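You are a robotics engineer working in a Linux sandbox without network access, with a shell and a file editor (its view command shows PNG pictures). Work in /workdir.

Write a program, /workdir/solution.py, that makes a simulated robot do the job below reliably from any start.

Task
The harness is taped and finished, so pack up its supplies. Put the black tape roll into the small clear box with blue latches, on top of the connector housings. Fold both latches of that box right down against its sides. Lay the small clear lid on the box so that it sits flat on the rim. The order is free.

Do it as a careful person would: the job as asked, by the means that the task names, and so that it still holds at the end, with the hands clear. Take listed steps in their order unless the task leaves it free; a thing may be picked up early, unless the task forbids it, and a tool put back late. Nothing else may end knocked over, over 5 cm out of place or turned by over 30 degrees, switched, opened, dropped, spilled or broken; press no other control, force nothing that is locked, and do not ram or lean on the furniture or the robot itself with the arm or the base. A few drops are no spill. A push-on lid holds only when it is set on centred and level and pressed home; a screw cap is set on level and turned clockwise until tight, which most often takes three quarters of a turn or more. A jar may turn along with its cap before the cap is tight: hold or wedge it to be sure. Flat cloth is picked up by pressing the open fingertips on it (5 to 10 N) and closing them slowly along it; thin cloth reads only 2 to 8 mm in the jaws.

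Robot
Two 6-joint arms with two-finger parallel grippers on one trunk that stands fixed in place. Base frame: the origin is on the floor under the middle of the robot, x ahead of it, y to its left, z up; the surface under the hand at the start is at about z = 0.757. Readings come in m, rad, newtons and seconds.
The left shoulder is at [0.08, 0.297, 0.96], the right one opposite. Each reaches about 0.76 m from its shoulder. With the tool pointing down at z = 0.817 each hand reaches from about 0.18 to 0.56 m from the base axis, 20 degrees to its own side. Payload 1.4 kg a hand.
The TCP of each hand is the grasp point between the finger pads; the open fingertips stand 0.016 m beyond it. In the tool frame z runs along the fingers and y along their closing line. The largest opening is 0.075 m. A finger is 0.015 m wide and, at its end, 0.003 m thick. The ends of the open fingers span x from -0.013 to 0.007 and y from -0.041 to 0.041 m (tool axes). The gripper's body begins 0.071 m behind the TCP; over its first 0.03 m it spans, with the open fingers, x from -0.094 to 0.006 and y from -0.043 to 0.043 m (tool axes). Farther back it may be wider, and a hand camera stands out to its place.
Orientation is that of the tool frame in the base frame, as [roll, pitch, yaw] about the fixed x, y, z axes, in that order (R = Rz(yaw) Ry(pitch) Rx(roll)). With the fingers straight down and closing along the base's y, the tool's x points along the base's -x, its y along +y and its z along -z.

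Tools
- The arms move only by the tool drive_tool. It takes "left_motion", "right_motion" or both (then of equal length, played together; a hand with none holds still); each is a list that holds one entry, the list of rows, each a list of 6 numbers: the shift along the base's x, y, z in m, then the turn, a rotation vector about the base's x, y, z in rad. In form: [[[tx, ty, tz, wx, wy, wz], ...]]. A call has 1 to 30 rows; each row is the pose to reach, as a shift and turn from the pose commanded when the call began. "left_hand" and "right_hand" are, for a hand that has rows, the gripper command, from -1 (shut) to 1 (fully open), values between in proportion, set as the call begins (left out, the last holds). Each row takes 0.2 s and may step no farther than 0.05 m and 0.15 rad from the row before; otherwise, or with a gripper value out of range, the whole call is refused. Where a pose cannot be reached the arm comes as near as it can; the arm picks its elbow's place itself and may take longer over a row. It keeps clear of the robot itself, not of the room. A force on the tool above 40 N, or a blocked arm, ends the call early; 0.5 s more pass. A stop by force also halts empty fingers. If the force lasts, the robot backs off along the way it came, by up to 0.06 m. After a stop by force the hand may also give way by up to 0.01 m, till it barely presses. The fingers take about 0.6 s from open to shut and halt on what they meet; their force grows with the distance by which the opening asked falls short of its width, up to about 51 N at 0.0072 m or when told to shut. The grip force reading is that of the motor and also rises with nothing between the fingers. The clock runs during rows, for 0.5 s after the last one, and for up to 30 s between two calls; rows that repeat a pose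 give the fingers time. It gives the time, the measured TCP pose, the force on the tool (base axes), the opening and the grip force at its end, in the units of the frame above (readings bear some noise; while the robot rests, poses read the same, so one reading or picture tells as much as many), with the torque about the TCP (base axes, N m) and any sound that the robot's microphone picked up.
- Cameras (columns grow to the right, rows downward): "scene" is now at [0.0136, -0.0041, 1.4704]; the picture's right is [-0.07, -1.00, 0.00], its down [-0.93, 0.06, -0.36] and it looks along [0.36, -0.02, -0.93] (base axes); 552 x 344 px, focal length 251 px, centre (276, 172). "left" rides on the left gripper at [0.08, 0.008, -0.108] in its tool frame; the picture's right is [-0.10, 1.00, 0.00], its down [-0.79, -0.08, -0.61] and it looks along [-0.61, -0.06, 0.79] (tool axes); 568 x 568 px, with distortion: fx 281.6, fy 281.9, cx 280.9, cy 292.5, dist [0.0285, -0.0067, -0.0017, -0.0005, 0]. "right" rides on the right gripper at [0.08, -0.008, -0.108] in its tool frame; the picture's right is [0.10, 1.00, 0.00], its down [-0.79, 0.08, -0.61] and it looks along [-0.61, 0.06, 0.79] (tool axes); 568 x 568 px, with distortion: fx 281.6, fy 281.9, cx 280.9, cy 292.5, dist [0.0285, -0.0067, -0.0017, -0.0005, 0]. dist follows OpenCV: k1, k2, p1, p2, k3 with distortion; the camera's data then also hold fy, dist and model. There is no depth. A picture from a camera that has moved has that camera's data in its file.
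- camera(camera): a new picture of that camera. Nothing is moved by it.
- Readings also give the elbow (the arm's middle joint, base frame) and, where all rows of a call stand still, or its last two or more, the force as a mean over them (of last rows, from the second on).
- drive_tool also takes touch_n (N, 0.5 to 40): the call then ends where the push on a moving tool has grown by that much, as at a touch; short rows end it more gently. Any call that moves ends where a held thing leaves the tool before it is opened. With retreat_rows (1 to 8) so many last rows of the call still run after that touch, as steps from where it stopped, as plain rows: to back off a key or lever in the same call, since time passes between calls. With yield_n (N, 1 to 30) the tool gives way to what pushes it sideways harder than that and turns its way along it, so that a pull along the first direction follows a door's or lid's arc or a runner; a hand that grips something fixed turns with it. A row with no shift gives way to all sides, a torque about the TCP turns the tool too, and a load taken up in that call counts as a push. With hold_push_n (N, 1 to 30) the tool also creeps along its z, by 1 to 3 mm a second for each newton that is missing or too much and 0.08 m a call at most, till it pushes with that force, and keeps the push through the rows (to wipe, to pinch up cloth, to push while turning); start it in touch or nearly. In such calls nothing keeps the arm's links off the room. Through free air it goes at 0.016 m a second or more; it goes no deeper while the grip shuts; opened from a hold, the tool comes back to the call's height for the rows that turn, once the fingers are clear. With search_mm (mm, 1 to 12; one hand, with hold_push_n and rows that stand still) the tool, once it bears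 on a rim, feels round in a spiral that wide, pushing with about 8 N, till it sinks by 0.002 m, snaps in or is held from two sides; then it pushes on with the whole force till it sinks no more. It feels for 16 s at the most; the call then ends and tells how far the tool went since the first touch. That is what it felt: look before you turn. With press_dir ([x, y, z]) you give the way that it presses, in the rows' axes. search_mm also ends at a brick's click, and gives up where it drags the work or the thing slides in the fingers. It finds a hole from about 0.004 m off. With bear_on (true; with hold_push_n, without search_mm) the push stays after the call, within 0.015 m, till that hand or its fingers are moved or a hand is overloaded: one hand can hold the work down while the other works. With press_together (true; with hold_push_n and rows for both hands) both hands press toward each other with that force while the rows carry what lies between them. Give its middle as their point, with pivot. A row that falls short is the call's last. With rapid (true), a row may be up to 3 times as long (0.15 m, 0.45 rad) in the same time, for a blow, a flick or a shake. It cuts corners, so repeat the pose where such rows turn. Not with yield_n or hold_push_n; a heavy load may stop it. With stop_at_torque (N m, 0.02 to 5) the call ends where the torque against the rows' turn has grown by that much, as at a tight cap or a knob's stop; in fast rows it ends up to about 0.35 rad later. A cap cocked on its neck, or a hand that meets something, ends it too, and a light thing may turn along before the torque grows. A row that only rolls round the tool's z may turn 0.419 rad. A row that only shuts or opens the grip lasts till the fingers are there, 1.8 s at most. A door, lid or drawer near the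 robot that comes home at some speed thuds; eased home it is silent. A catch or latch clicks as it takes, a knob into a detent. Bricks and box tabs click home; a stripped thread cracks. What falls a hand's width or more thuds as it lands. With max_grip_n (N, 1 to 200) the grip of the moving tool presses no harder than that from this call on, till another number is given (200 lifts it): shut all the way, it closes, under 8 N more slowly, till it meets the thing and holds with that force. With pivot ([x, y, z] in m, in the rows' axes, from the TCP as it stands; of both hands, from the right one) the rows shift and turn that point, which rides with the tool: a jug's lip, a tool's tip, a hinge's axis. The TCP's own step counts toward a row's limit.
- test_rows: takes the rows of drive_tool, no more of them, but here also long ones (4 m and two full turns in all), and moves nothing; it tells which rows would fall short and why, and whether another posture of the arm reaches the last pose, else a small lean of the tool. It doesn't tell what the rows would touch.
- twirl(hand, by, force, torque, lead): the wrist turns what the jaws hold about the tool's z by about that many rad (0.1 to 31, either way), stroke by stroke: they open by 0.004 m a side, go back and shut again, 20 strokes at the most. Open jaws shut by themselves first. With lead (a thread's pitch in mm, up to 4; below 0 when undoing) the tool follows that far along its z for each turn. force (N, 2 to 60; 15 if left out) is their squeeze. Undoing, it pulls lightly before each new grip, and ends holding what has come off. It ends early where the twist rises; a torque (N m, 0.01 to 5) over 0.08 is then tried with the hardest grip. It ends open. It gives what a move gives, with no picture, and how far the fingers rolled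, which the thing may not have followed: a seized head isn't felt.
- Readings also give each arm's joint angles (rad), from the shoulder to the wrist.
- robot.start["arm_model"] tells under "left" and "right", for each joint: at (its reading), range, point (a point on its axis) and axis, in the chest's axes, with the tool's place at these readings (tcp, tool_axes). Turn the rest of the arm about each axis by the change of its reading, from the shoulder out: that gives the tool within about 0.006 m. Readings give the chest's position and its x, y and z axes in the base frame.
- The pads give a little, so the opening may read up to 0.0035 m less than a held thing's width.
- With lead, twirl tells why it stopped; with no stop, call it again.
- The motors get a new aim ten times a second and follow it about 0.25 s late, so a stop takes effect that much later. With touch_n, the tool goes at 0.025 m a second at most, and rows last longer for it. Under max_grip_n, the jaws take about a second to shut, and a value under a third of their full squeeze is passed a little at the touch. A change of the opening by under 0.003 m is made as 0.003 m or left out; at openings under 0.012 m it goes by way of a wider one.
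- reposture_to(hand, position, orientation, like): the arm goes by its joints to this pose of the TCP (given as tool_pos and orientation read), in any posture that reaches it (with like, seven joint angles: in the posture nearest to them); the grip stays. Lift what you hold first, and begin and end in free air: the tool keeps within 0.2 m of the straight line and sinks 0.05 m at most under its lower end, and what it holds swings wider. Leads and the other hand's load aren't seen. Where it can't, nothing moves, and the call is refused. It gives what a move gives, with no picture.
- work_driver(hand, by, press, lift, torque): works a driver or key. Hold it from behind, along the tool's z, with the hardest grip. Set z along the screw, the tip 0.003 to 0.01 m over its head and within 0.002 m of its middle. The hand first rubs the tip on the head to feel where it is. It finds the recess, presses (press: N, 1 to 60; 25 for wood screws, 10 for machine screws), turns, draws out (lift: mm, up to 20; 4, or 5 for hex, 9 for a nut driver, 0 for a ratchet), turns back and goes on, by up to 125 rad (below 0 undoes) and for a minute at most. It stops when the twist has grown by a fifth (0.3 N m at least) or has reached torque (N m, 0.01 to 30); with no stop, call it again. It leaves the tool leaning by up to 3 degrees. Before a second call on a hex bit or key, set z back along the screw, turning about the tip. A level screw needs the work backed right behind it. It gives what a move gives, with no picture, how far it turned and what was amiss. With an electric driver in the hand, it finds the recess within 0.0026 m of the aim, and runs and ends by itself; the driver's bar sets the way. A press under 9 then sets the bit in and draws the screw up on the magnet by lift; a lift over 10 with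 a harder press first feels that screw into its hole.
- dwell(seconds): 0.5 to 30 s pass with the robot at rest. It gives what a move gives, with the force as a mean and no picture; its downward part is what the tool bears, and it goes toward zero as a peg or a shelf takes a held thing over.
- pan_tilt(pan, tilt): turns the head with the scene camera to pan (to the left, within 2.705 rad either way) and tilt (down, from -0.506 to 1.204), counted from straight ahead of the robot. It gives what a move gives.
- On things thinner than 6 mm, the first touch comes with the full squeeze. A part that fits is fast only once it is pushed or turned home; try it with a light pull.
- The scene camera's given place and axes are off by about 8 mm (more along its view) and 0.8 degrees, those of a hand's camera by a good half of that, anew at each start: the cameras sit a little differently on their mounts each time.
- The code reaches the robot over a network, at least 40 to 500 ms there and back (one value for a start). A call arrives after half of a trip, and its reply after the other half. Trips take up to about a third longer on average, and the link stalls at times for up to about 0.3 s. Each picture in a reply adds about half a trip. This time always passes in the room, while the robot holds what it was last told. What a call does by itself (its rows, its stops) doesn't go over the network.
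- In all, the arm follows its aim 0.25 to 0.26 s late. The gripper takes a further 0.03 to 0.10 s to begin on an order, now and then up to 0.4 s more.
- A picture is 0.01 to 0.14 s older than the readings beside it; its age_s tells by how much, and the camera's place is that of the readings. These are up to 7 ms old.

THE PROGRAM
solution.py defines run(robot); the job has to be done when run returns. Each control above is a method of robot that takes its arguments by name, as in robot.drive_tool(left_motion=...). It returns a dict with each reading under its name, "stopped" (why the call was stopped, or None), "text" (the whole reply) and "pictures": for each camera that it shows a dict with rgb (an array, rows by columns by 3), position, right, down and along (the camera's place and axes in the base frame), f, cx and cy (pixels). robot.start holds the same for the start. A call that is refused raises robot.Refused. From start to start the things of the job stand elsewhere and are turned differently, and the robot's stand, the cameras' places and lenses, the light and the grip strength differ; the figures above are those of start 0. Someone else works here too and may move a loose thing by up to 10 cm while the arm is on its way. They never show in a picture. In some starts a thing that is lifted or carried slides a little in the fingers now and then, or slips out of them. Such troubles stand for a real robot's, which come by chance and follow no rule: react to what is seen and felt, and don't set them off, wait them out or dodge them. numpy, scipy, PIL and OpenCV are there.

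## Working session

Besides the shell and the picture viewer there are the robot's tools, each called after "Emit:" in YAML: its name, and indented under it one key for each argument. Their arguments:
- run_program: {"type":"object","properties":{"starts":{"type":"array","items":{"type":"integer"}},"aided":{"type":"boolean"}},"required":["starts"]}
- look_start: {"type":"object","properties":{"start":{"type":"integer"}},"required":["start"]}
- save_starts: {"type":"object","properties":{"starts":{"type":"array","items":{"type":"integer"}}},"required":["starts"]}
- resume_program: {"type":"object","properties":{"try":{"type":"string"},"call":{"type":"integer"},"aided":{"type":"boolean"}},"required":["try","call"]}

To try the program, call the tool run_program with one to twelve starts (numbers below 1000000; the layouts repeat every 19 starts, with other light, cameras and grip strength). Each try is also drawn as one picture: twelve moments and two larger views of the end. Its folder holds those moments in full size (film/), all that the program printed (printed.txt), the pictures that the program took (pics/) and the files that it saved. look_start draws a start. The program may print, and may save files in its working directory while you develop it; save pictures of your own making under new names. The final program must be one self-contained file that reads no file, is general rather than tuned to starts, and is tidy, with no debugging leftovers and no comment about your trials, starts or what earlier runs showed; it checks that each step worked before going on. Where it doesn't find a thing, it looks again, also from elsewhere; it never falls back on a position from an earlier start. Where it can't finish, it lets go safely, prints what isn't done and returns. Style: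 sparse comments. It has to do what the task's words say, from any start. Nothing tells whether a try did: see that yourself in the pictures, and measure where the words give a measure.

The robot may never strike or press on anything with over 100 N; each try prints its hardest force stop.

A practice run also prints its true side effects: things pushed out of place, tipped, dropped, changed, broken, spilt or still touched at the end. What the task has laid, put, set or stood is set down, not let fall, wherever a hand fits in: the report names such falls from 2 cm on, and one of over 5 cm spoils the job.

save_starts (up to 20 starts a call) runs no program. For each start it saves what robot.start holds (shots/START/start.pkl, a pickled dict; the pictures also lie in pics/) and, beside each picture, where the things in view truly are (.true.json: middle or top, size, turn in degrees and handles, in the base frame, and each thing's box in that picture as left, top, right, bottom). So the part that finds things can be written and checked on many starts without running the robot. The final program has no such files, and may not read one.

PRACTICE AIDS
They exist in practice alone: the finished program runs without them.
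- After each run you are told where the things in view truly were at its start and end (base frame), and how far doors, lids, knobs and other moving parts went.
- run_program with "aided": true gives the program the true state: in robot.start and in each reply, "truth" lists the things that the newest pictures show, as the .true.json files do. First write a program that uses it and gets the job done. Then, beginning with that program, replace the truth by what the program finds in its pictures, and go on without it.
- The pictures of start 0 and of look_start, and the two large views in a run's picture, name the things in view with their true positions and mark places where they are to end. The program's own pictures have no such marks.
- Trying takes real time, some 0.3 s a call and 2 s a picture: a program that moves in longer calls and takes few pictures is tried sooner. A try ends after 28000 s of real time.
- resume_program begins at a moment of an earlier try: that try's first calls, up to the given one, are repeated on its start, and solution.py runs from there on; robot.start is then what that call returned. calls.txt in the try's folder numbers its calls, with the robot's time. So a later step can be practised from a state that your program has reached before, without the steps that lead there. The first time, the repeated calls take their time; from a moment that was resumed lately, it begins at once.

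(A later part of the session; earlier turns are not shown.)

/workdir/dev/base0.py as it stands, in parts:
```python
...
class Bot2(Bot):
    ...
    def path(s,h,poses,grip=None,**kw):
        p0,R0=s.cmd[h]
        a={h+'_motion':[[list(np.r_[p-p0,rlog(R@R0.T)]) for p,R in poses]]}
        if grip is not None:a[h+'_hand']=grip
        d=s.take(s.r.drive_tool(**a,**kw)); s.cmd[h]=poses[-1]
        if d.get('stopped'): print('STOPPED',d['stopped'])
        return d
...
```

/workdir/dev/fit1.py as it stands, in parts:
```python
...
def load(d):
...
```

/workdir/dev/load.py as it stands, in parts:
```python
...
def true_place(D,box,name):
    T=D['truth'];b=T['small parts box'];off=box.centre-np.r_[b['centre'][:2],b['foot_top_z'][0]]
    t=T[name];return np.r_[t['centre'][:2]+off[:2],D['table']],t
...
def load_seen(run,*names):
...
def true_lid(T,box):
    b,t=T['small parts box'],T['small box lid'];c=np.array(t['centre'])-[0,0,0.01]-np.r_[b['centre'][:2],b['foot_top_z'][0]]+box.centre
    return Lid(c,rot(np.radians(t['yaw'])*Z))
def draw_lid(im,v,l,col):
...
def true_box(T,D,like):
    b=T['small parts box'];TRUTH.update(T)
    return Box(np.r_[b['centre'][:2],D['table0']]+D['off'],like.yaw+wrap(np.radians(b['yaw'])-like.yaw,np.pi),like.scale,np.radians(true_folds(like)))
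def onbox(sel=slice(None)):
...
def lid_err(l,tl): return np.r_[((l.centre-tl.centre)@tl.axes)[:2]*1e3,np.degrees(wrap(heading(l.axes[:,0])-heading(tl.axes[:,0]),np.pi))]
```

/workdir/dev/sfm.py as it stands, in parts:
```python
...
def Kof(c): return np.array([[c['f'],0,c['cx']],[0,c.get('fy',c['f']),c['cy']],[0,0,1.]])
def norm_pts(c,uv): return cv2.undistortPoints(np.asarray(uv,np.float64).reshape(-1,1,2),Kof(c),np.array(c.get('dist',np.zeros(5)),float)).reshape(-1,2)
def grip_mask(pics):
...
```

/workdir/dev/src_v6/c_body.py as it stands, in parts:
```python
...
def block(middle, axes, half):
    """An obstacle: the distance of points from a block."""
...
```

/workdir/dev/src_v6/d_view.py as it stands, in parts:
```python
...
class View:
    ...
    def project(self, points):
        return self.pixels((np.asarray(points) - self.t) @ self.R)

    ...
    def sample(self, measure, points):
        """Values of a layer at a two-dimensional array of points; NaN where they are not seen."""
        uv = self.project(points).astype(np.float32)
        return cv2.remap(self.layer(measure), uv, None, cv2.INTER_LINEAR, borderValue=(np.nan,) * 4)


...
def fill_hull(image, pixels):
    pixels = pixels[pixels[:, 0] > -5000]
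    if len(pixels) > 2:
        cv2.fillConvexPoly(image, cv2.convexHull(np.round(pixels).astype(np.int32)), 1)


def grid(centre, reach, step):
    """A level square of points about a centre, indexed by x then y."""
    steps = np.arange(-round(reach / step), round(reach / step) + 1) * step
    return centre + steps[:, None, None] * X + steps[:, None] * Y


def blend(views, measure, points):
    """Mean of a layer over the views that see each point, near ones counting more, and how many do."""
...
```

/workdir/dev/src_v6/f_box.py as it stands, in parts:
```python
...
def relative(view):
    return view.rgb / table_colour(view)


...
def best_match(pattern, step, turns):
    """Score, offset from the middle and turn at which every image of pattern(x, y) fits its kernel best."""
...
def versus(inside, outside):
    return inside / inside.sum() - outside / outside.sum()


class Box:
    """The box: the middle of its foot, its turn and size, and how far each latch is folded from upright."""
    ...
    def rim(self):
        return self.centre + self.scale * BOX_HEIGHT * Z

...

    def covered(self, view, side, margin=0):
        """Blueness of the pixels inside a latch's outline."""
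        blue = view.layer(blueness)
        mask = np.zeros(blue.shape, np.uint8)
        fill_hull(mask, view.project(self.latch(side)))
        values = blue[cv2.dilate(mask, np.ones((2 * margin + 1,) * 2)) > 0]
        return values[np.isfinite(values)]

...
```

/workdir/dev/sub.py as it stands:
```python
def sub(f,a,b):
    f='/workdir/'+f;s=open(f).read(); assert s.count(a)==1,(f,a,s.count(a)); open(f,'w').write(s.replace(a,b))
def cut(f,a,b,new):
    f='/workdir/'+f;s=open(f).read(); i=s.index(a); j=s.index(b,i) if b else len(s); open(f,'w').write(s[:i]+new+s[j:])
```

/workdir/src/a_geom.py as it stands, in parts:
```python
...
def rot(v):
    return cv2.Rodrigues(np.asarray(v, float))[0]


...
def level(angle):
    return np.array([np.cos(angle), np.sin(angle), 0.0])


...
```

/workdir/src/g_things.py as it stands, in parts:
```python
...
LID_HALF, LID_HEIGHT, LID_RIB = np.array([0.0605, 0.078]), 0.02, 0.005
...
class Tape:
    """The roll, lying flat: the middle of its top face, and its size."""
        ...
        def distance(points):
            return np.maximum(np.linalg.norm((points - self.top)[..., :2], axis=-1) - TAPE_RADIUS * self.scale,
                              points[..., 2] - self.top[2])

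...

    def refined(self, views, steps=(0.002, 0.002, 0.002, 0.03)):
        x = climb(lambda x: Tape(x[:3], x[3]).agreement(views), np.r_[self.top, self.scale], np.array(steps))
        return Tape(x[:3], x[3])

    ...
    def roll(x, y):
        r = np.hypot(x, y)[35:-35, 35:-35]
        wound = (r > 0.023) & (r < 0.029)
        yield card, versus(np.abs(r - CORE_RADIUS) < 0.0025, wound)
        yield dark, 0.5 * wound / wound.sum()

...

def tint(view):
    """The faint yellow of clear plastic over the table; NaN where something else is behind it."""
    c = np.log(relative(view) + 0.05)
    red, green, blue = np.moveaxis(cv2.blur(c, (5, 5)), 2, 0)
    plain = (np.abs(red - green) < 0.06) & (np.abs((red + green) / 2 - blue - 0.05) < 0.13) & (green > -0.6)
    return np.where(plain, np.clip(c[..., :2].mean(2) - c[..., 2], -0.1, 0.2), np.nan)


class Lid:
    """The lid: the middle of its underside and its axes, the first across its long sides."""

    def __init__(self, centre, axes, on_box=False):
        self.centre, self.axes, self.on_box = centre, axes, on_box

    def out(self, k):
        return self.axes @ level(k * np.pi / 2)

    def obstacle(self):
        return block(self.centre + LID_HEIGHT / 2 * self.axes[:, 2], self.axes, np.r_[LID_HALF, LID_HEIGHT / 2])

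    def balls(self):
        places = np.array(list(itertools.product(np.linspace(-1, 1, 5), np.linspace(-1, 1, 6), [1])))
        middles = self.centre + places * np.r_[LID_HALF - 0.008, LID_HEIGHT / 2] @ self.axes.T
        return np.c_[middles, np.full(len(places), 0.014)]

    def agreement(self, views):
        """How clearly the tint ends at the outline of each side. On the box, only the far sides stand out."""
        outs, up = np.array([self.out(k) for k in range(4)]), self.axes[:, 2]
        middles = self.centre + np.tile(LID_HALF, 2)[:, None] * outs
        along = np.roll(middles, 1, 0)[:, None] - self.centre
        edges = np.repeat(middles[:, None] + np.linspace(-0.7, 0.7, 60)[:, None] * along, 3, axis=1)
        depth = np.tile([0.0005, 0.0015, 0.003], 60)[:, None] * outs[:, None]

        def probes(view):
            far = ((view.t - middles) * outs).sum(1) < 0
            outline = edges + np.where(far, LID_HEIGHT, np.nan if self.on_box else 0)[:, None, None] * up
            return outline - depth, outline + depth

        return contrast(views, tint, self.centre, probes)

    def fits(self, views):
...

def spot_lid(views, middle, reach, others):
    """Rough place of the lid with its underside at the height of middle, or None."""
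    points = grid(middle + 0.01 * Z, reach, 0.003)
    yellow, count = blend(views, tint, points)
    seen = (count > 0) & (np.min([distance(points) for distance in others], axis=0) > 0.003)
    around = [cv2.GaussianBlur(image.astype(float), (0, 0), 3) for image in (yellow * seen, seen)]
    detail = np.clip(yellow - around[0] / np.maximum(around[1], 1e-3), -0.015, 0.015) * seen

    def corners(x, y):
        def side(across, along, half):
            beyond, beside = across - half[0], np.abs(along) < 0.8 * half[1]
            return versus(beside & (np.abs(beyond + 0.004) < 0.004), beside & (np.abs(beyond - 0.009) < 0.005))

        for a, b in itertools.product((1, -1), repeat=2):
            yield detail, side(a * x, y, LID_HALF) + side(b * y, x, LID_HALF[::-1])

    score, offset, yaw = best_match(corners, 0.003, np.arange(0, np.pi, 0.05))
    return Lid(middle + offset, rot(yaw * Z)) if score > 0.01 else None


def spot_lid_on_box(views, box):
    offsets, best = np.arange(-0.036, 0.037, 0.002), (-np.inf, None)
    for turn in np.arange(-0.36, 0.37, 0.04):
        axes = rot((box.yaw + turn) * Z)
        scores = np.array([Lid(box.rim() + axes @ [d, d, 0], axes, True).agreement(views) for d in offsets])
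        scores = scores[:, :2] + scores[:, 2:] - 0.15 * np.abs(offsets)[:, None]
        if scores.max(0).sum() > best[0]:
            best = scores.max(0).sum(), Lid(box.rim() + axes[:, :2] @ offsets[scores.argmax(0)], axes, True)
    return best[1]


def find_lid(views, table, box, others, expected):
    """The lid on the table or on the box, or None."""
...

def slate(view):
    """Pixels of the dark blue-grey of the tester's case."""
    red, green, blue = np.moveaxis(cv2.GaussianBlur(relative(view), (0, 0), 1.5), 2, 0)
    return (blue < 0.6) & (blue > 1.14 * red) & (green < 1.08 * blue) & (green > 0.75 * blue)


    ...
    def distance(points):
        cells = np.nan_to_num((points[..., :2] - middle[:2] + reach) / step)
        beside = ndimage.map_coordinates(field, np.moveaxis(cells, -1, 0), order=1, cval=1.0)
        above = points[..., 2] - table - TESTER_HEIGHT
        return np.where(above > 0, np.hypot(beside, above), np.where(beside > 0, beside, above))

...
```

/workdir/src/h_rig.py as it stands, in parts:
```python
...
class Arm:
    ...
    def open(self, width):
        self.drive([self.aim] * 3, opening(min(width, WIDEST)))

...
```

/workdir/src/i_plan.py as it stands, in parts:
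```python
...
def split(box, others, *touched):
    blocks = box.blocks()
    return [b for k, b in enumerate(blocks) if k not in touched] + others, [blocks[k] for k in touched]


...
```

View /workdir/dev/a.png

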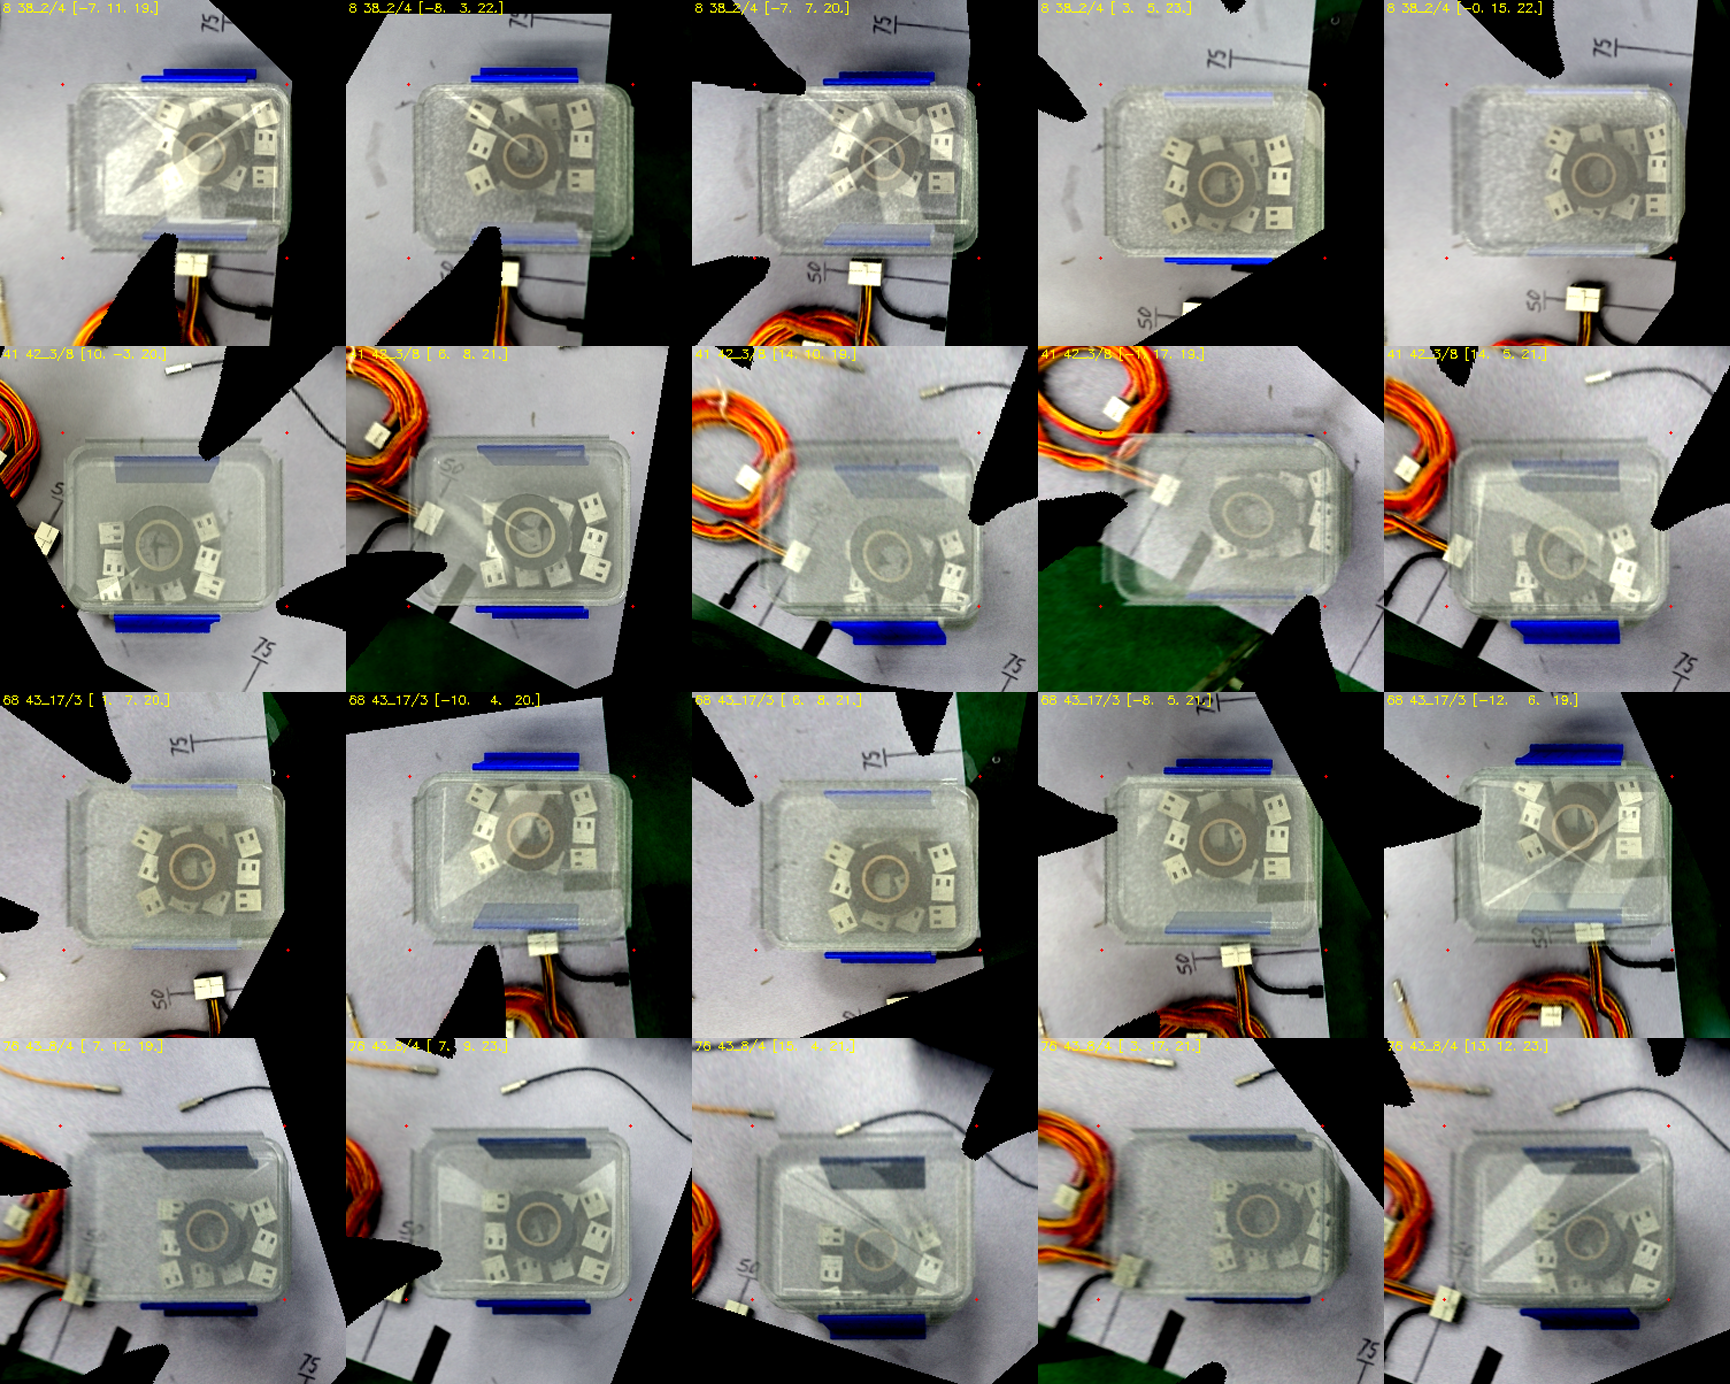

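```bash
cd /workdir && export OMP_NUM_THREADS=1 OPENBLAS_NUM_THREADS=1; free -g | head -2; cat > dev/t56.py <<'E'
exec(open('/workdir/dev/load.py').read())
import warnings;warnings.simplefilter('ignore')
def opp(view):
    c=np.log(relative(view)+0.05);return np.dstack([c[...,0]-c[...,1],c[...,:2].mean(2)-c[...,2],c.mean(2)])
prof=[];cols=[]
ds=np.arange(-0.016,0.0101,0.001)
for name,V,box,tl,D in onbox(slice(8,None,3)):
    tape=D['job']['tape'][1]['top']
    ring=tape+0.025*np.array([[level(a) for a in np.linspace(0,6.28,30)]])
    c=np.nanmedian([v.sample(opp,ring)[0] for v in V],axis=(0,1));cols.append(c)
    for k in range(4):
        mid=tl.centre+LID_HALF[k%2]*tl.out(k)+0.02*Z
        P=mid+ds[:,None,None]*tl.out(k)+np.linspace(-0.7,0.7,60)[:,None]*LID_HALF[1-k%2]*tl.out(k+1)
        for v in V:
            if (v.t-mid)@tl.out(k)<-0.1:
                s=v.sample(opp,P);ok=np.isfinite(v.sample(tint,P)).all(0)
                if ok.sum()>25: m=np.median(s[:,ok],1);prof.append((k%2,m-m[-4:].mean(0)))
print(np.round(np.array(cols)*1e3).T)
print(ds*1e3)
for k in (0,1):
    p=np.array([p for j,p in prof if j==k]);print(len(p));print((np.median(p,0)*1e3).round().T);print((np.median(np.abs(p-np.median(p,0)),0)*1.5e3).round().T)
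E
time python3 dev/t56.py
```

```text
               total        used        free      shared  buff/cache   available
Mem:               3           0           2           0           1           3
[[   1.    3.   -8.  -15.  -32.  -33.   13.  -10.  -11.  -13.  -21.  -16.  -15.  -15.    2.   -1.   -8.   -8.   -3.  -23.   -2.   -3.  -21.  -28.]
 [  50.   50.   37.   33.   50.   43.   80.   55.   21.   27.   63.   43.   70.   74.   64.   51.   48.   55.   32.   66.   62.   59.   51.   13.]
 [-163. -145. -198. -225.  -79.  -70.  -74. -326.  -82.  -67. -413.  -83. -292. -305. -213. -248.  -56.  -49. -166. -147. -193. -171. -239. -188.]]
[-16. -15. -14. -13. -12. -11. -10.  -9.  -8.  -7.  -6.  -5.  -4.  -3.  -2.  -1.   0.   1.   2.   3.   4.   5.   6.   7.   8.   9.  10.]
66
[[-13. -12. -12. -12. -12. -13. -12. -13. -13. -13. -13. -12. -10.  -9.  -6.  -4.  -2.  -1.  -0.  -0.   0.   0.   0.   0.   0.  -0.   0.]
 [ 10.  10.  11.  12.  14.  17.  19.  20.  20.  21.  19.  15.  12.  11.   9.   6.   4.   1.   1.   0.  -0.  -0.   0.  -0.   0.   0.  -0.]
 [-84. -80. -81. -81. -71. -64. -54. -52. -65. -77. -85. -86. -76. -50. -24. -17.  -6.  -3.  -2.  -1.  -1.  -2.  -1.  -1.   0.   0.   0.]]
[[10. 11. 10. 10.  8. 10.  9.  8.  7.  9.  9.  9.  9.  7.  5.  4.  2.  2.  2.  2.  1.  1.  1.  1.  1.  1.  1.]
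 [14. 14. 12. 10.  9.  9.  9. 10. 10. 14. 16. 12.  8.  8.  8.  7.  4.  3.  2.  2.  2.  1.  1.  1.  1.  0.  1.]
 [54. 45. 42. 42. 48. 42. 42. 46. 46. 40. 38. 42. 51. 53. 37. 22. 14. 10.  8.  7.  6.  6.  3.  3.  2.  1.  3.]]
138
[[ -10.  -10.  -11.  -10.  -11.  -11.  -10.  -10.  -10.  -11.  -11.  -10.  -10.   -8.   -6.   -3.   -2.   -1.   -0.    0.   -0.   -0.    0.    0.   -0.   -0.   -0.]
 [  20.   20.   19.   19.   20.   21.   22.   23.   24.   23.   22.   19.   17.   14.   11.    7.    4.    2.    1.    0.    0.    0.    0.    0.    0.    0.   -0.]
 [ -73.  -83.  -88.  -94.  -96.  -93.  -87.  -82.  -85.  -87. -104. -114. -114.  -72.  -41.  -16.   -6.   -4.   -2.   -2.   -2.   -1.   -1.   -0.    0.    0.    0.]]
[[ 6.  6.  6.  6.  7.  6.  6.  6.  7.  6.  7.  6.  5.  5.  4.  4.  3.  2.  1.  1.  1.  1.  1.  1.  1.  0.  1.]
 [12. 11. 10. 11. 12. 11. 10. 10.  9. 10.  9.  9.  9.  8.  6.  6.  4.  3.  2.  2.  1.  1.  1.  1.  1.  1.  1.]
 [45. 44. 36. 41. 41. 42. 39. 36. 38. 42. 41. 46. 56. 66. 48. 26. 15. 11.  9.  8.  7.  6.  4.  4.  2.  2.  3.]]
real	0m9.334s
user	0m8.991s
sys	0m0.216s
```

```bash
cd /workdir && export OMP_NUM_THREADS=1 OPENBLAS_NUM_THREADS=1; cat > dev/t57.py <<'E'
exec(open('/workdir/dev/load.py').read())
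import warnings;warnings.simplefilter('ignore')
# profiles at the true yaw: obs x view x side x depth x along x channel
def opp(view):
    c=np.log(relative(view)+0.05);return np.dstack([c[...,0]-c[...,1],c[...,:2].mean(2)-c[...,2],c.mean(2)])
ds=np.arange(-0.055,0.0551,0.001);out=[]
for name,V,box,tl,D in onbox():
    A=[];F=[];M=[]
    for v in V:
        m=np.zeros(v.rgb.shape[:2],np.uint8)
        for s in (0,1): fill_hull(m,v.project(box.latch(s)))
        m=cv2.dilate(m,np.ones((9,9)));f=lambda view:m
        a=[];ff=[]
        for k in range(4):
            mid=tl.centre+LID_HALF[k%2]*tl.out(k)+0.018*Z
            P=mid+ds[:,None,None]*tl.out(k)+np.linspace(-0.8,0.8,64)[:,None]*LID_HALF[1-k%2]*tl.out(k+1)
            a.append(np.dstack([v.sample(opp,P),np.isfinite(v.sample(tint,P)),v.sample(f,P)]).astype(np.float16));ff.append([(v.t-mid)@tl.out(k),v.t[2]-mid[2],np.linalg.norm(v.t-mid)])
        A.append(a);F.append(ff)
    out.append((name,np.array(A),np.array(F),lid_err(Lid(box.rim(),rot(box.yaw*Z)),tl)))
pickle.dump(out,open('/tmp/prof.pkl','wb'))
E
python3 dev/t57.py; cat > dev/t58.py <<'E'
import pickle,numpy as np,warnings,itertools,sys;warnings.simplefilter('ignore')
from scipy import ndimage
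np.set_printoptions(precision=1,suppress=True,linewidth=190)
O=pickle.load(open('/tmp/prof.pkl','rb'))
d=np.arange(-55,56)
def prep(wr,wl,latch,seg):
    R=[]
    for name,A,F,e in O:
        A=A.astype(np.float32);v=A[...,1]-wr*A[...,0]-wl*A[...,2]
        ok=(A[...,3]>0)&np.isfinite(v)
        if latch: ok&=A[...,4]<0.5
        v=np.where(ok,v,0);sh=v.shape[:-1]+(seg,-1)
        R.append((v.reshape(sh).mean(-1),ok.reshape(sh).mean(-1),F,e,name))
    return R
def win(s,n,a,b):
    k=((np.arange(-20,21)>=a)&(np.arange(-20,21)<=b))/(b-a+1)
    N=ndimage.correlate1d(n,k,axis=2,mode='constant');return np.where(N>0.5,ndimage.correlate1d(s,k,axis=2,mode='constant')/N,np.nan)
def est(R,wi,wo,cap,flat,farlim=0,prior=0.0,show=False):
    E=[];Sx=[]
    for s,n,F,e,name in R:
        i,o=win(s,n,-wi,-1),win(s,n,1,wo)
        r=np.clip(i-o,-cap,cap)/cap
        if flat: r=r-flat*np.nan_to_num(np.clip(np.abs(win(s,n,1,4)-win(s,n,6,12))/cap,0,1),nan=0.3)*(r>0)*r
        w=((F[...,0]<farlim)/F[...,2]**2)[...,None,None]*np.isfinite(r)
        tot=(np.nan_to_num(r)*w).sum((0,3));W=w.sum((0,3))
        tot,W=np.roll(tot,1,1),np.roll(W,1,1)
        tot=tot[:2]+tot[2:,::-1];W=W[:2]+W[2:,::-1]
        S=tot/(W+0.3*W.max())-prior*np.abs(d-e[:2,None]);S[:,np.abs(d)>42]=-1
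        E.append(d[S.argmax(1)]);Sx.append(S.max(1))
        if show and np.abs(E[-1]).max()>3:print(name,e,E[-1],S.max(1)*100,S[:,53:58].max(1)*100)
    E=np.abs(E);return [(E>t).sum() for t in (1,2,3,5,10)],np.percentile(Sx,[0,10,50])*100
if __name__=='__main__':
  for wr,wl,latch in ((0,0,0),(0,0,1),(1,0,1),(1,0.15,1),(1,0.15,0),(2,0.3,1),(2,0.1,1)):
    R=prep(wr,wl,latch,8);step=0.02+0.011*wr+0.08*wl
    for wi,wo,c,flat in ((4,4,1,0),(4,4,0.6,0),(7,7,0.8,0),(4,4,0.6,1),(5,5,0.8,1)):
        print(wr,wl,latch,'|',wi,wo,c,flat,*map(np.array,est(R,wi,wo,c*step,flat)))
E
time python3 dev/t58.py
```

```text
0 0 0 | 4 4 1 0 [53 18 12  6  5] [23.3 32.2 48. ]
0 0 0 | 4 4 0.6 0 [66 28 11  4  3] [32.3 41.2 57. ]
0 0 0 | 7 7 0.8 0 [63 25 12  6  4] [26.8 41.  56.6]
0 0 0 | 4 4 0.6 1 [95 56 24  7  6] [11.2 18.9 29.8]
0 0 0 | 5 5 0.8 1 [82 39 14  6  5] [14.7 20.9 32.3]
0 0 1 | 4 4 1 0 [42 12  8  1  1] [16.5 31.5 48.1]
0 0 1 | 4 4 0.6 0 [66 24  9  1  1] [24.2 41.9 56.9]
0 0 1 | 7 7 0.8 0 [59 21  8  2  2] [23.  41.1 56.6]
0 0 1 | 4 4 0.6 1 [96 52 22  4  4] [15.4 20.6 32.6]
0 0 1 | 5 5 0.8 1 [81 37 15  3  3] [15.8 22.  34.4]
1 0 1 | 4 4 1 0 [21  4  2  1  1] [28.2 35.2 50.5]
1 0 1 | 4 4 0.6 0 [43  8  4  1  1] [36.7 46.8 59.6]
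1 0 1 | 7 7 0.8 0 [39 13  6  1  1] [37.4 46.7 58.9]
1 0 1 | 4 4 0.6 1 [79 36 10  3  3] [15.6 26.  38.3]
1 0 1 | 5 5 0.8 1 [70 28  6  1  1] [19.5 27.5 39.6]
1 0.15 1 | 4 4 1 0 [21  4  2  1  1] [29.2 36.8 49.8]
1 0.15 1 | 4 4 0.6 0 [25  7  4  1  1] [34.6 46.3 60.3]
1 0.15 1 | 7 7 0.8 0 [36  8  5  1  1] [36.8 46.2 59. ]
1 0.15 1 | 4 4 0.6 1 [59 32  8  2  2] [13.9 26.4 39.7]
1 0.15 1 | 5 5 0.8 1 [51 23  5  1  1] [15.2 29.8 41. ]
1 0.15 0 | 4 4 1 0 [19  6  3  2  1] [18.9 36.8 50.8]
1 0.15 0 | 4 4 0.6 0 [22  6  4  1  1] [28.4 47.3 61.7]
1 0.15 0 | 7 7 0.8 0 [26  9  4  2  1] [29.8 47.1 61.2]
1 0.15 0 | 4 4 0.6 1 [58 27  7  3  3] [13.4 24.  39. ]
1 0.15 0 | 5 5 0.8 1 [49 20  6  2  2] [13.4 27.  40.7]
2 0.3 1 | 4 4 1 0 [20  6  3  1  1] [26.  35.9 49.9]
2 0.3 1 | 4 4 0.6 0 [21  7  4  1  1] [32.4 45.  59.9]
2 0.3 1 | 7 7 0.8 0 [29 11  6  2  1] [35.8 44.3 58.2]
2 0.3 1 | 4 4 0.6 1 [50 26  6  2  2] [12.7 25.9 40.2]
2 0.3 1 | 5 5 0.8 1 [47 21  5  1  1] [14.7 28.9 41.3]
2 0.1 1 | 4 4 1 0 [20  4  1  1  1] [28.4 37.6 51.7]
2 0.1 1 | 4 4 0.6 0 [22  7  4  1  1] [33.4 48.7 61.2]
2 0.1 1 | 7 7 0.8 0 [33 10  7  1  1] [37.  47.5 59.8]
2 0.1 1 | 4 4 0.6 1 [62 30  6  1  1] [14.3 28.6 41.1]
2 0.1 1 | 5 5 0.8 1 [50 26  6  1  1] [18.4 30.4 42.3]
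real	0m11.716s
user	0m11.448s
sys	0m0.131s
```

```bash
cd /workdir && export OMP_NUM_THREADS=1 OPENBLAS_NUM_THREADS=1; cat > dev/z.py <<'E'
import pickle,glob
for f in sorted(glob.glob('/workdir/runs/04[23]_*/obs0.pkl')):
    D=pickle.load(open(f,'rb'));T=D['truth'];print(T['small box lid']['size'],T['small parts box']['size'],round(D['job']['box'][1]['scale'],3),end=' | ')
    print([round(1e3*(pickle.load(open(g,'rb'))['job']['box'][1]['centre'][2]-D['job']['table']),1) for g in sorted(glob.glob(f.replace('obs0','obs?')))][::2])
import sys;sys.path.insert(0,'/workdir/dev');from t58 import *
print(est(prep(1.5,0.1,1,8),4,4,0.045,0,show=True))
print(est(prep(1.5,0.1,1,8),4,4,0.045,0,prior=0.003,show=True))
print(est(prep(1.5,0.1,1,8),4,4,0.045,0,farlim=0.02,prior=0.003,show=True))
E
python3 dev/z.py | sed 's/np.float64//g'
```

```text
[0.121, 0.156, 0.02] [0.115, 0.15, 0.055] 0.995 | [(0.8), (2.0), (1.5), (1.2)]
[0.121, 0.156, 0.02] [0.115, 0.15, 0.055] 0.997 | [(0.1), (2.9), (2.6), (1.9)]
[0.121, 0.156, 0.02] [0.115, 0.15, 0.055] 0.997 | [(-0.3), (2.2), (3.9), (3.4), (1.6)]
[0.121, 0.156, 0.02] [0.115, 0.15, 0.055] 1.001 | [(-0.8), (-0.7), (1.6), (1.3), (0.8)]
[0.121, 0.156, 0.02] [0.115, 0.15, 0.055] 0.991 | [(-1.5), (0.8), (0.1), (-0.2), (0.1)]
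[0.121, 0.156, 0.02] [0.115, 0.15, 0.055] 0.995 | [(-0.2), (1.9), (1.9), (1.9)]
[0.121, 0.156, 0.02] [0.115, 0.15, 0.055] 1.0 | [(0.1), (0.1), (1.3), (0.1)]
[0.121, 0.156, 0.02] [0.115, 0.15, 0.055] 0.993 | [(-0.1), (2.3), (-2.1), (-0.7), (-2.2)]
[0.121, 0.156, 0.02] [0.115, 0.15, 0.055] 0.997 | [(1.1)]
[0.121, 0.156, 0.02] [0.115, 0.15, 0.055] 1.001 | [(-1.4), (0.3), (-0.6), (-0.1), (-1.3)]
[0.121, 0.156, 0.02] [0.115, 0.15, 0.055] 0.994 | [(-0.4), (1.3), (1.0), (0.7)]
[0.121, 0.156, 0.02] [0.115, 0.15, 0.055] 0.997 | [(0.5), (1.6), (0.3), (-0.7)]
[0.121, 0.156, 0.02] [0.115, 0.15, 0.055] 1.001 | [(-0.3), (1.5), (2.0), (1.6)]
[0.121, 0.156, 0.02] [0.115, 0.15, 0.055] 0.986 | [(0.7), (3.0), (2.9), (2.0)]
[0.121, 0.156, 0.02] [0.115, 0.15, 0.055] 0.991 | [(-1.3), (-0.1), (-0.2), (0.4)]
52 43_1/9 [-1.5 -1.6  1. ] [-4 -2] [38.  32.9] [34.6 32.9]
67 43_16/6 [11.9  1.6  0. ] [  2 -15] [50.9 64.8] [50.9  3.4]
([np.int64(20), np.int64(4), np.int64(2), np.int64(1), np.int64(1)], array([29.6, 37.6, 51.1]))
52 43_1/9 [-1.5 -1.6  1. ] [-4 -2] [37.2 32.8] [34.5 32.8]
67 43_16/6 [11.9  1.6  0. ] [  2 -15] [47.9 59.8] [47.9  3.3]
([np.int64(20), np.int64(4), np.int64(2), np.int64(1), np.int64(1)], array([24.7, 36.4, 50.2]))
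67 43_16/6 [11.9  1.6  0. ] [  0 -15] [39.8 57.3] [39.8  3.3]
([np.int64(19), np.int64(3), np.int64(1), np.int64(1), np.int64(1)], array([19.8, 34.8, 48. ]))
```

```bash
cd /workdir && export OMP_NUM_THREADS=1 OPENBLAS_NUM_THREADS=1; cat > dev/e6.py <<'E'
exec(open('/workdir/dev/sub.py').read())
cut('src/g_things.py','def tint(view):','def spot_lid(views','''def tint(view):
    """The faint green of clear plastic over the table, about 1; NaN where something else is behind it."""
    c = np.log(relative(view) + 0.05)
    red, green, blue = np.moveaxis(cv2.blur(c, (5, 5)), 2, 0)
    plain = (np.abs(red - green) < 0.06) & (np.abs((red + green) / 2 - blue - 0.05) < 0.13) & (green > -0.6)
    return np.where(plain, c @ [-23, 44, -23], np.nan)


class Lid:
    """The lid, lying level: the middle of its underside, its turn, and the box that it lies on, if any."""

    def __init__(self, centre, yaw, box=None):
        self.centre, self.yaw, self.axes, self.box = centre, yaw, rot(yaw * Z), box

    def obstacle(self):
        return block(self.centre + LID_HEIGHT / 2 * Z, self.axes, np.r_[LID_HALF, LID_HEIGHT / 2])

    def balls(self):
        places = np.array(list(itertools.product(np.linspace(-1, 1, 5), np.linspace(-1, 1, 6), [1])))
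        middles = self.centre + places * np.r_[LID_HALF - 0.008, LID_HEIGHT / 2] @ self.axes.T
        return np.c_[middles, np.full(len(places), 0.014)]

    def agreement(self, views, shifts):
        """How clearly the tint ends at the outline, for shifts a millimetre apart along each of the two axes.

        On the box, only the sides that are turned away from a camera stand out.
        """
        outs = np.array([level(self.yaw + k * np.pi / 2) for k in range(4)])
        sides = np.tile(LID_HALF, 2)[:, None] * outs
        across = (shifts[0] + np.arange(-5, len(shifts) + 3) / 1000)[:, None, None] * outs
        along = np.linspace(-0.8, 0.8, 64)[:, None] * np.roll(sides, 1, 0)[:, None]
        total, weight = np.zeros((2, len(shifts), 4))
        for view in views:
            far = ((view.t - self.centre - sides) * outs).sum(1) < 0.01
            edges = self.centre + sides + np.where(far, 0.9 * LID_HEIGHT, np.nan if self.box else 0)[:, None] * Z
            points = ((edges + across)[:, :, None] + along).reshape(-1, 64, 3)
            values = view.sample(tint, points) + (view.sample(self.box.blind_spots, points) if self.box else 0)
            patches = np.lib.stride_tricks.sliding_window_view(values.reshape(-1, 4, 8, 8), 4, axis=0)
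            count = np.isfinite(patches).sum((3, 4))
            means = np.nansum(patches, (3, 4)) / np.where(count > 16, count, np.nan)
            steps, near = np.clip(means[:-5] - means[5:], -1, 1), np.linalg.norm(self.centre - view.t) ** -2
            total += near * np.nansum(steps, 2)
            weight += near * np.isfinite(steps).sum(2)
        total, weight = (sums[:, :2] + sums[::-1, 2:] for sums in (total, weight))
        return total / (weight + 0.3 * weight.max() + 1e-9)

    def nearby(self, views, reach, turn):
        """The score and the place of the lid within a reach and a turn of where it is expected."""
        shifts, found = np.arange(-reach, reach + 0.0005, 0.001), []
        for angle in np.linspace(-turn, turn, 17):
            lid = Lid(self.centre, self.yaw + angle, self.box)
            scores = lid.agreement(views, shifts) - 2 * np.abs(shifts)[:, None] - 0.1 * abs(angle)
            centre = lid.centre + lid.axes[:, :2] @ shifts[scores.argmax(0)]
            found.append((scores.max(0), Lid(centre, lid.yaw, self.box)))
        scores, lid = max(found, key=lambda option: option[0].sum())
        return scores.min(), lid


''')
cut('src/g_things.py','def spot_lid(views','def slate(view)','''def spot_lid(views, middle, reach, others):
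    """Rough place of the lid with its underside at the height of middle."""
    points = grid(middle + 0.01 * Z, reach, 0.003)
    tinted, count = blend(views, tint, points)
    seen = (count > 0) & (np.min([distance(points) for distance in others], axis=0) > 0.003)
    around = [cv2.GaussianBlur(image.astype(float), (0, 0), 3) for image in (tinted * seen, seen)]
    detail = np.clip(tinted - around[0] / np.maximum(around[1], 1e-3), -0.6, 0.6) * seen

    def corners(x, y):
        def side(across, along, half):
            beyond, beside = across - half[0], np.abs(along) < 0.8 * half[1]
            return versus(beside & (np.abs(beyond + 0.004) < 0.004), beside & (np.abs(beyond - 0.009) < 0.005))

        for a, b in itertools.product((1, -1), repeat=2):
            yield detail, side(a * x, y, LID_HALF) + side(b * y, x, LID_HALF[::-1])

    score, offset, yaw = best_match(corners, 0.003, np.arange(0, np.pi, 0.05))
    SC.append(score)
    return Lid(middle + offset, yaw)
SC = []

def find_lid(views, table, box, others, on_box):
    """The lid on the box or on the table, or None."""
    if on_box:
        lid = Lid(box.rim(), box.yaw, box).nearby(views, 0.045, 0.48)[1]
    else:
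        lid = spot_lid(views, np.r_[0.45, -0.05, table], 0.4, others + [box.obstacle()])
    score, lid = lid.nearby(views, 0.008, 0.08)
    return lid if score > 0.18 else None


''')
sub('src/f_box.py','''    def covered(self, view''','''    def blind_spots(self, view):
        """A layer that is NaN at the latches and 0 elsewhere."""
        mask = np.zeros(view.rgb.shape[:2], np.uint8)
        for side in (0, 1):
            fill_hull(mask, view.project(self.latch(side)))
        return np.where(cv2.dilate(mask, np.ones((9, 9))), np.nan, 0)

    def covered(self, view''')
sub('src/g_things.py','''    def refined(self, views, steps=(0.002, 0.002, 0.002, 0.03)):''','''    def greyness(self, views):
        ring = self.top + 0.024 * self.scale * np.array([[level(k * np.pi / 12) for k in range(24)]])
        values = np.array([view.sample(darkness, ring) for view in views])
        return values[np.isfinite(values)]

    def refined(self, views, steps=(0.002, 0.002, 0.002, 0.03)):''')
sub('dev/load.py',"return Lid(c,rot(np.radians(t['yaw'])*Z))","return Lid(c,np.radians(t['yaw']))")
E
python3 dev/e6.py; cat > dev/t54.py <<'E'
exec(open('/workdir/dev/load.py').read())
E=[];G=[];S=[]
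def bright(view): return relative(view).mean(2)
darkness=bright
for name,V,box,tl,D in onbox():
    s,l=Lid(box.rim(), box.yaw, box).nearby(V, 0.045, 0.48)[1].nearby(V,0.008,0.08);e=lid_err(l,tl);E.append(e);S.append(s)
    G.append(np.percentile(Tape(**D['job']['tape'][1]).greyness(V),[10,25,50]))
    if np.abs(e).max()>3 or s<0.25: print(name,len(V),'true',lid_err(tl,Lid(box.rim(),box.yaw)).round(),'err',e,round(s,2))
print(np.median(np.abs(E),0),np.percentile(S,[0,10,50])*100,np.percentile(G,[0,10,50],axis=0)*100)
E
cat > dev/t59.py <<'E'
exec(open('/workdir/dev/load.py').read())
def bright(view): return relative(view).mean(2)
darkness=bright
E=[];S=[];G=[];F=[];E1=[];S1=[];F1=[]
for run in sorted(glob.glob('/workdir/runs/038_*')+glob.glob('/workdir/runs/04[23]_*')):
  run=run.split('/')[-1]
  for n in range(0,9):
    A=load_seen(run,'obs%d'%n)
    for label,v,T,O,D in A:
        if label=='lid' and not O['lid'].on_box:
            tl=true_lid(T,true_box(T,D,O['box']));tl.centre[2]=D['job']['table']
            s,l=tl.nearby([v],0.01,0.06);E1.append(lid_err(l,tl));S1.append(s)
            F1+=[Lid(tl.centre+r*level(a),tl.yaw).nearby([v],0.01,0.06)[0] for a in range(6) for r in (0.03,0.06)]
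    A=[a for a in A if a[0]=='obs']
    if not A: continue
    V=[a[1] for a in A];T=A[-1][2];D=A[0][4]
    if T['small box lid']['centre'][2]-D['table0']>0.02 or not D['job']['tape']: continue
    box=Box(**D['job']['box'][1]);tape=Tape(**D['job']['tape'][1]);tl=true_lid(T,true_box(T,D,box))
    if D['job']['packed']: G.append(np.percentile(tape.greyness(V),[10,25,50]))
    others=[box.obstacle(),tape.obstacle()]
    s,l=spot_lid(V,np.r_[0.45,-0.05,D['job']['table']],0.4,others).nearby(V,0.008,0.08);e=lid_err(l,tl)
    E.append(np.r_[(l.centre-tl.centre)[:2]*1e3,e[2]]);S.append((s,SC[-1]))
    f,l=spot_lid(V,np.r_[0.45,-0.05,D['job']['table']],0.4,others+[lambda p:tl.obstacle()(p)-0.02]).nearby(V,0.008,0.08);F.append((f,SC[-1]))
    if np.abs(e).max()>3.5 or s<0.3 or f>0.18: print(run,n,len(V),e,np.array(S[-1])*100,'false',np.array(F[-1])*100)
print('multi',np.median(E,0),np.std(E,0),np.percentile(S,[0,10,50],axis=0).T*100,np.percentile(F,[50,90,100],axis=0).T*100)
print('single',np.array(E1).T,np.array(S1)*100,np.percentile(F1,[50,90,95,99,100])*100)
print('grey',np.percentile(G,[50,90,100],axis=0)*100)
E
(python3 dev/t54.py > /tmp/a.txt 2>&1 &) ; time python3 dev/t59.py; cat /tmp/a.txt
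```

```text
038_start2 3 8 [0.  2.1 0.1] [42.  76.6] false [20.2 39.3]
038_start4 2 8 [-0.9 -0.3 -0.1] [41.7 97.7] false [25.6 42.6]
038_start5 2 8 [-0.7 -0.9 -0.6] [ 60.4 111. ] false [18.7 23.8]
042_start10 1 8 [ 0.8 -0.7  0.6] [41.3 96.9] false [18.5 26.6]
042_start3 4 8 [-0.6 -0.6 -0.3] [ 38.9 101. ] false [22.5 40.5]
043_start1 7 8 [-2.4  0.5  0.9] [38.4 77.1] false [19.3 33.3]
043_start15 2 8 [ 1.8 -1.1  0.8] [44.5 81.7] false [18.6 29.7]
043_start18 1 8 [ 1.2 -0.1  0. ] [32.4 75.5] false [22.2 27.7]
043_start18 2 8 [ 2.2 -2.1 -0.5] [ 42.5 100.6] false [26.5 22.3]
multi [ 0.2  0.1 -0. ] [1.1 1.1 0.6] [[32.4 38.4 48.9]
 [51.8 76.1 99.2]] [[ 6.1 16.6 26.5]
 [26.8 36.8 68.9]]
single [[ 3.  -2.  -1.  -1.  -0.9  1.1  1.  -1.   3.   3.  -3.   1.  -2.9 -3.9  0.  -0.  -0.  -1.  -0.  -0.1  0.   2.  -1.  -3. ]
 [ 2.  -4.  -1.   1.  -3.  -9.  -1.   4.   0.9 -2.  -1.   2.   3.1  4.1  1.  -2.   2.   1.   1.   3.   0.  -1.  -2.  -2. ]
 [ 0.   0.   0.4  0.9  1.3  0.9 -0.4 -0.4 -1.3  0.9  0.   0.9 -1.3 -0.9  0.  -0.4  0.4  0.4  0.4  2.1  0.   0.9  0.9 -0.4]] [37.1 39.1 38.2 59.4 42.9 43.7 48.9 49.  61.6 51.4 47.7 33.9 38.8 40.1 46.6 54.6 48.9 56.5 42.2 40.  52.6 56.  36.4 52.6] [ 2.5  6.8  8.7 12.  16.5]
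grey [[30.7 32.9 35.3]
 [34.9 37.9 42.7]
 [37.6 40.5 47.5]]
52 43_1/9 8 true [ 2.  2. -1.] err [-3.5 -1.7  1. ] 0.33
53 43_1/10 8 true [ 2.  2. -1.] err [-3.5  0.3  2.1] 0.41
67 43_16/6 8 true [-12.  -2.   0.] err [  0.9 -15.1   4. ] 0.62
[0.6 0.6 0.4] [32.1 37.8 45.6] [[57.8 58.4 59.8]
 [65.3 67.  68.3]
 [73.4 75.7 78.1]]
real	3m12.068s
user	3m5.460s
sys	0m4.022s
```

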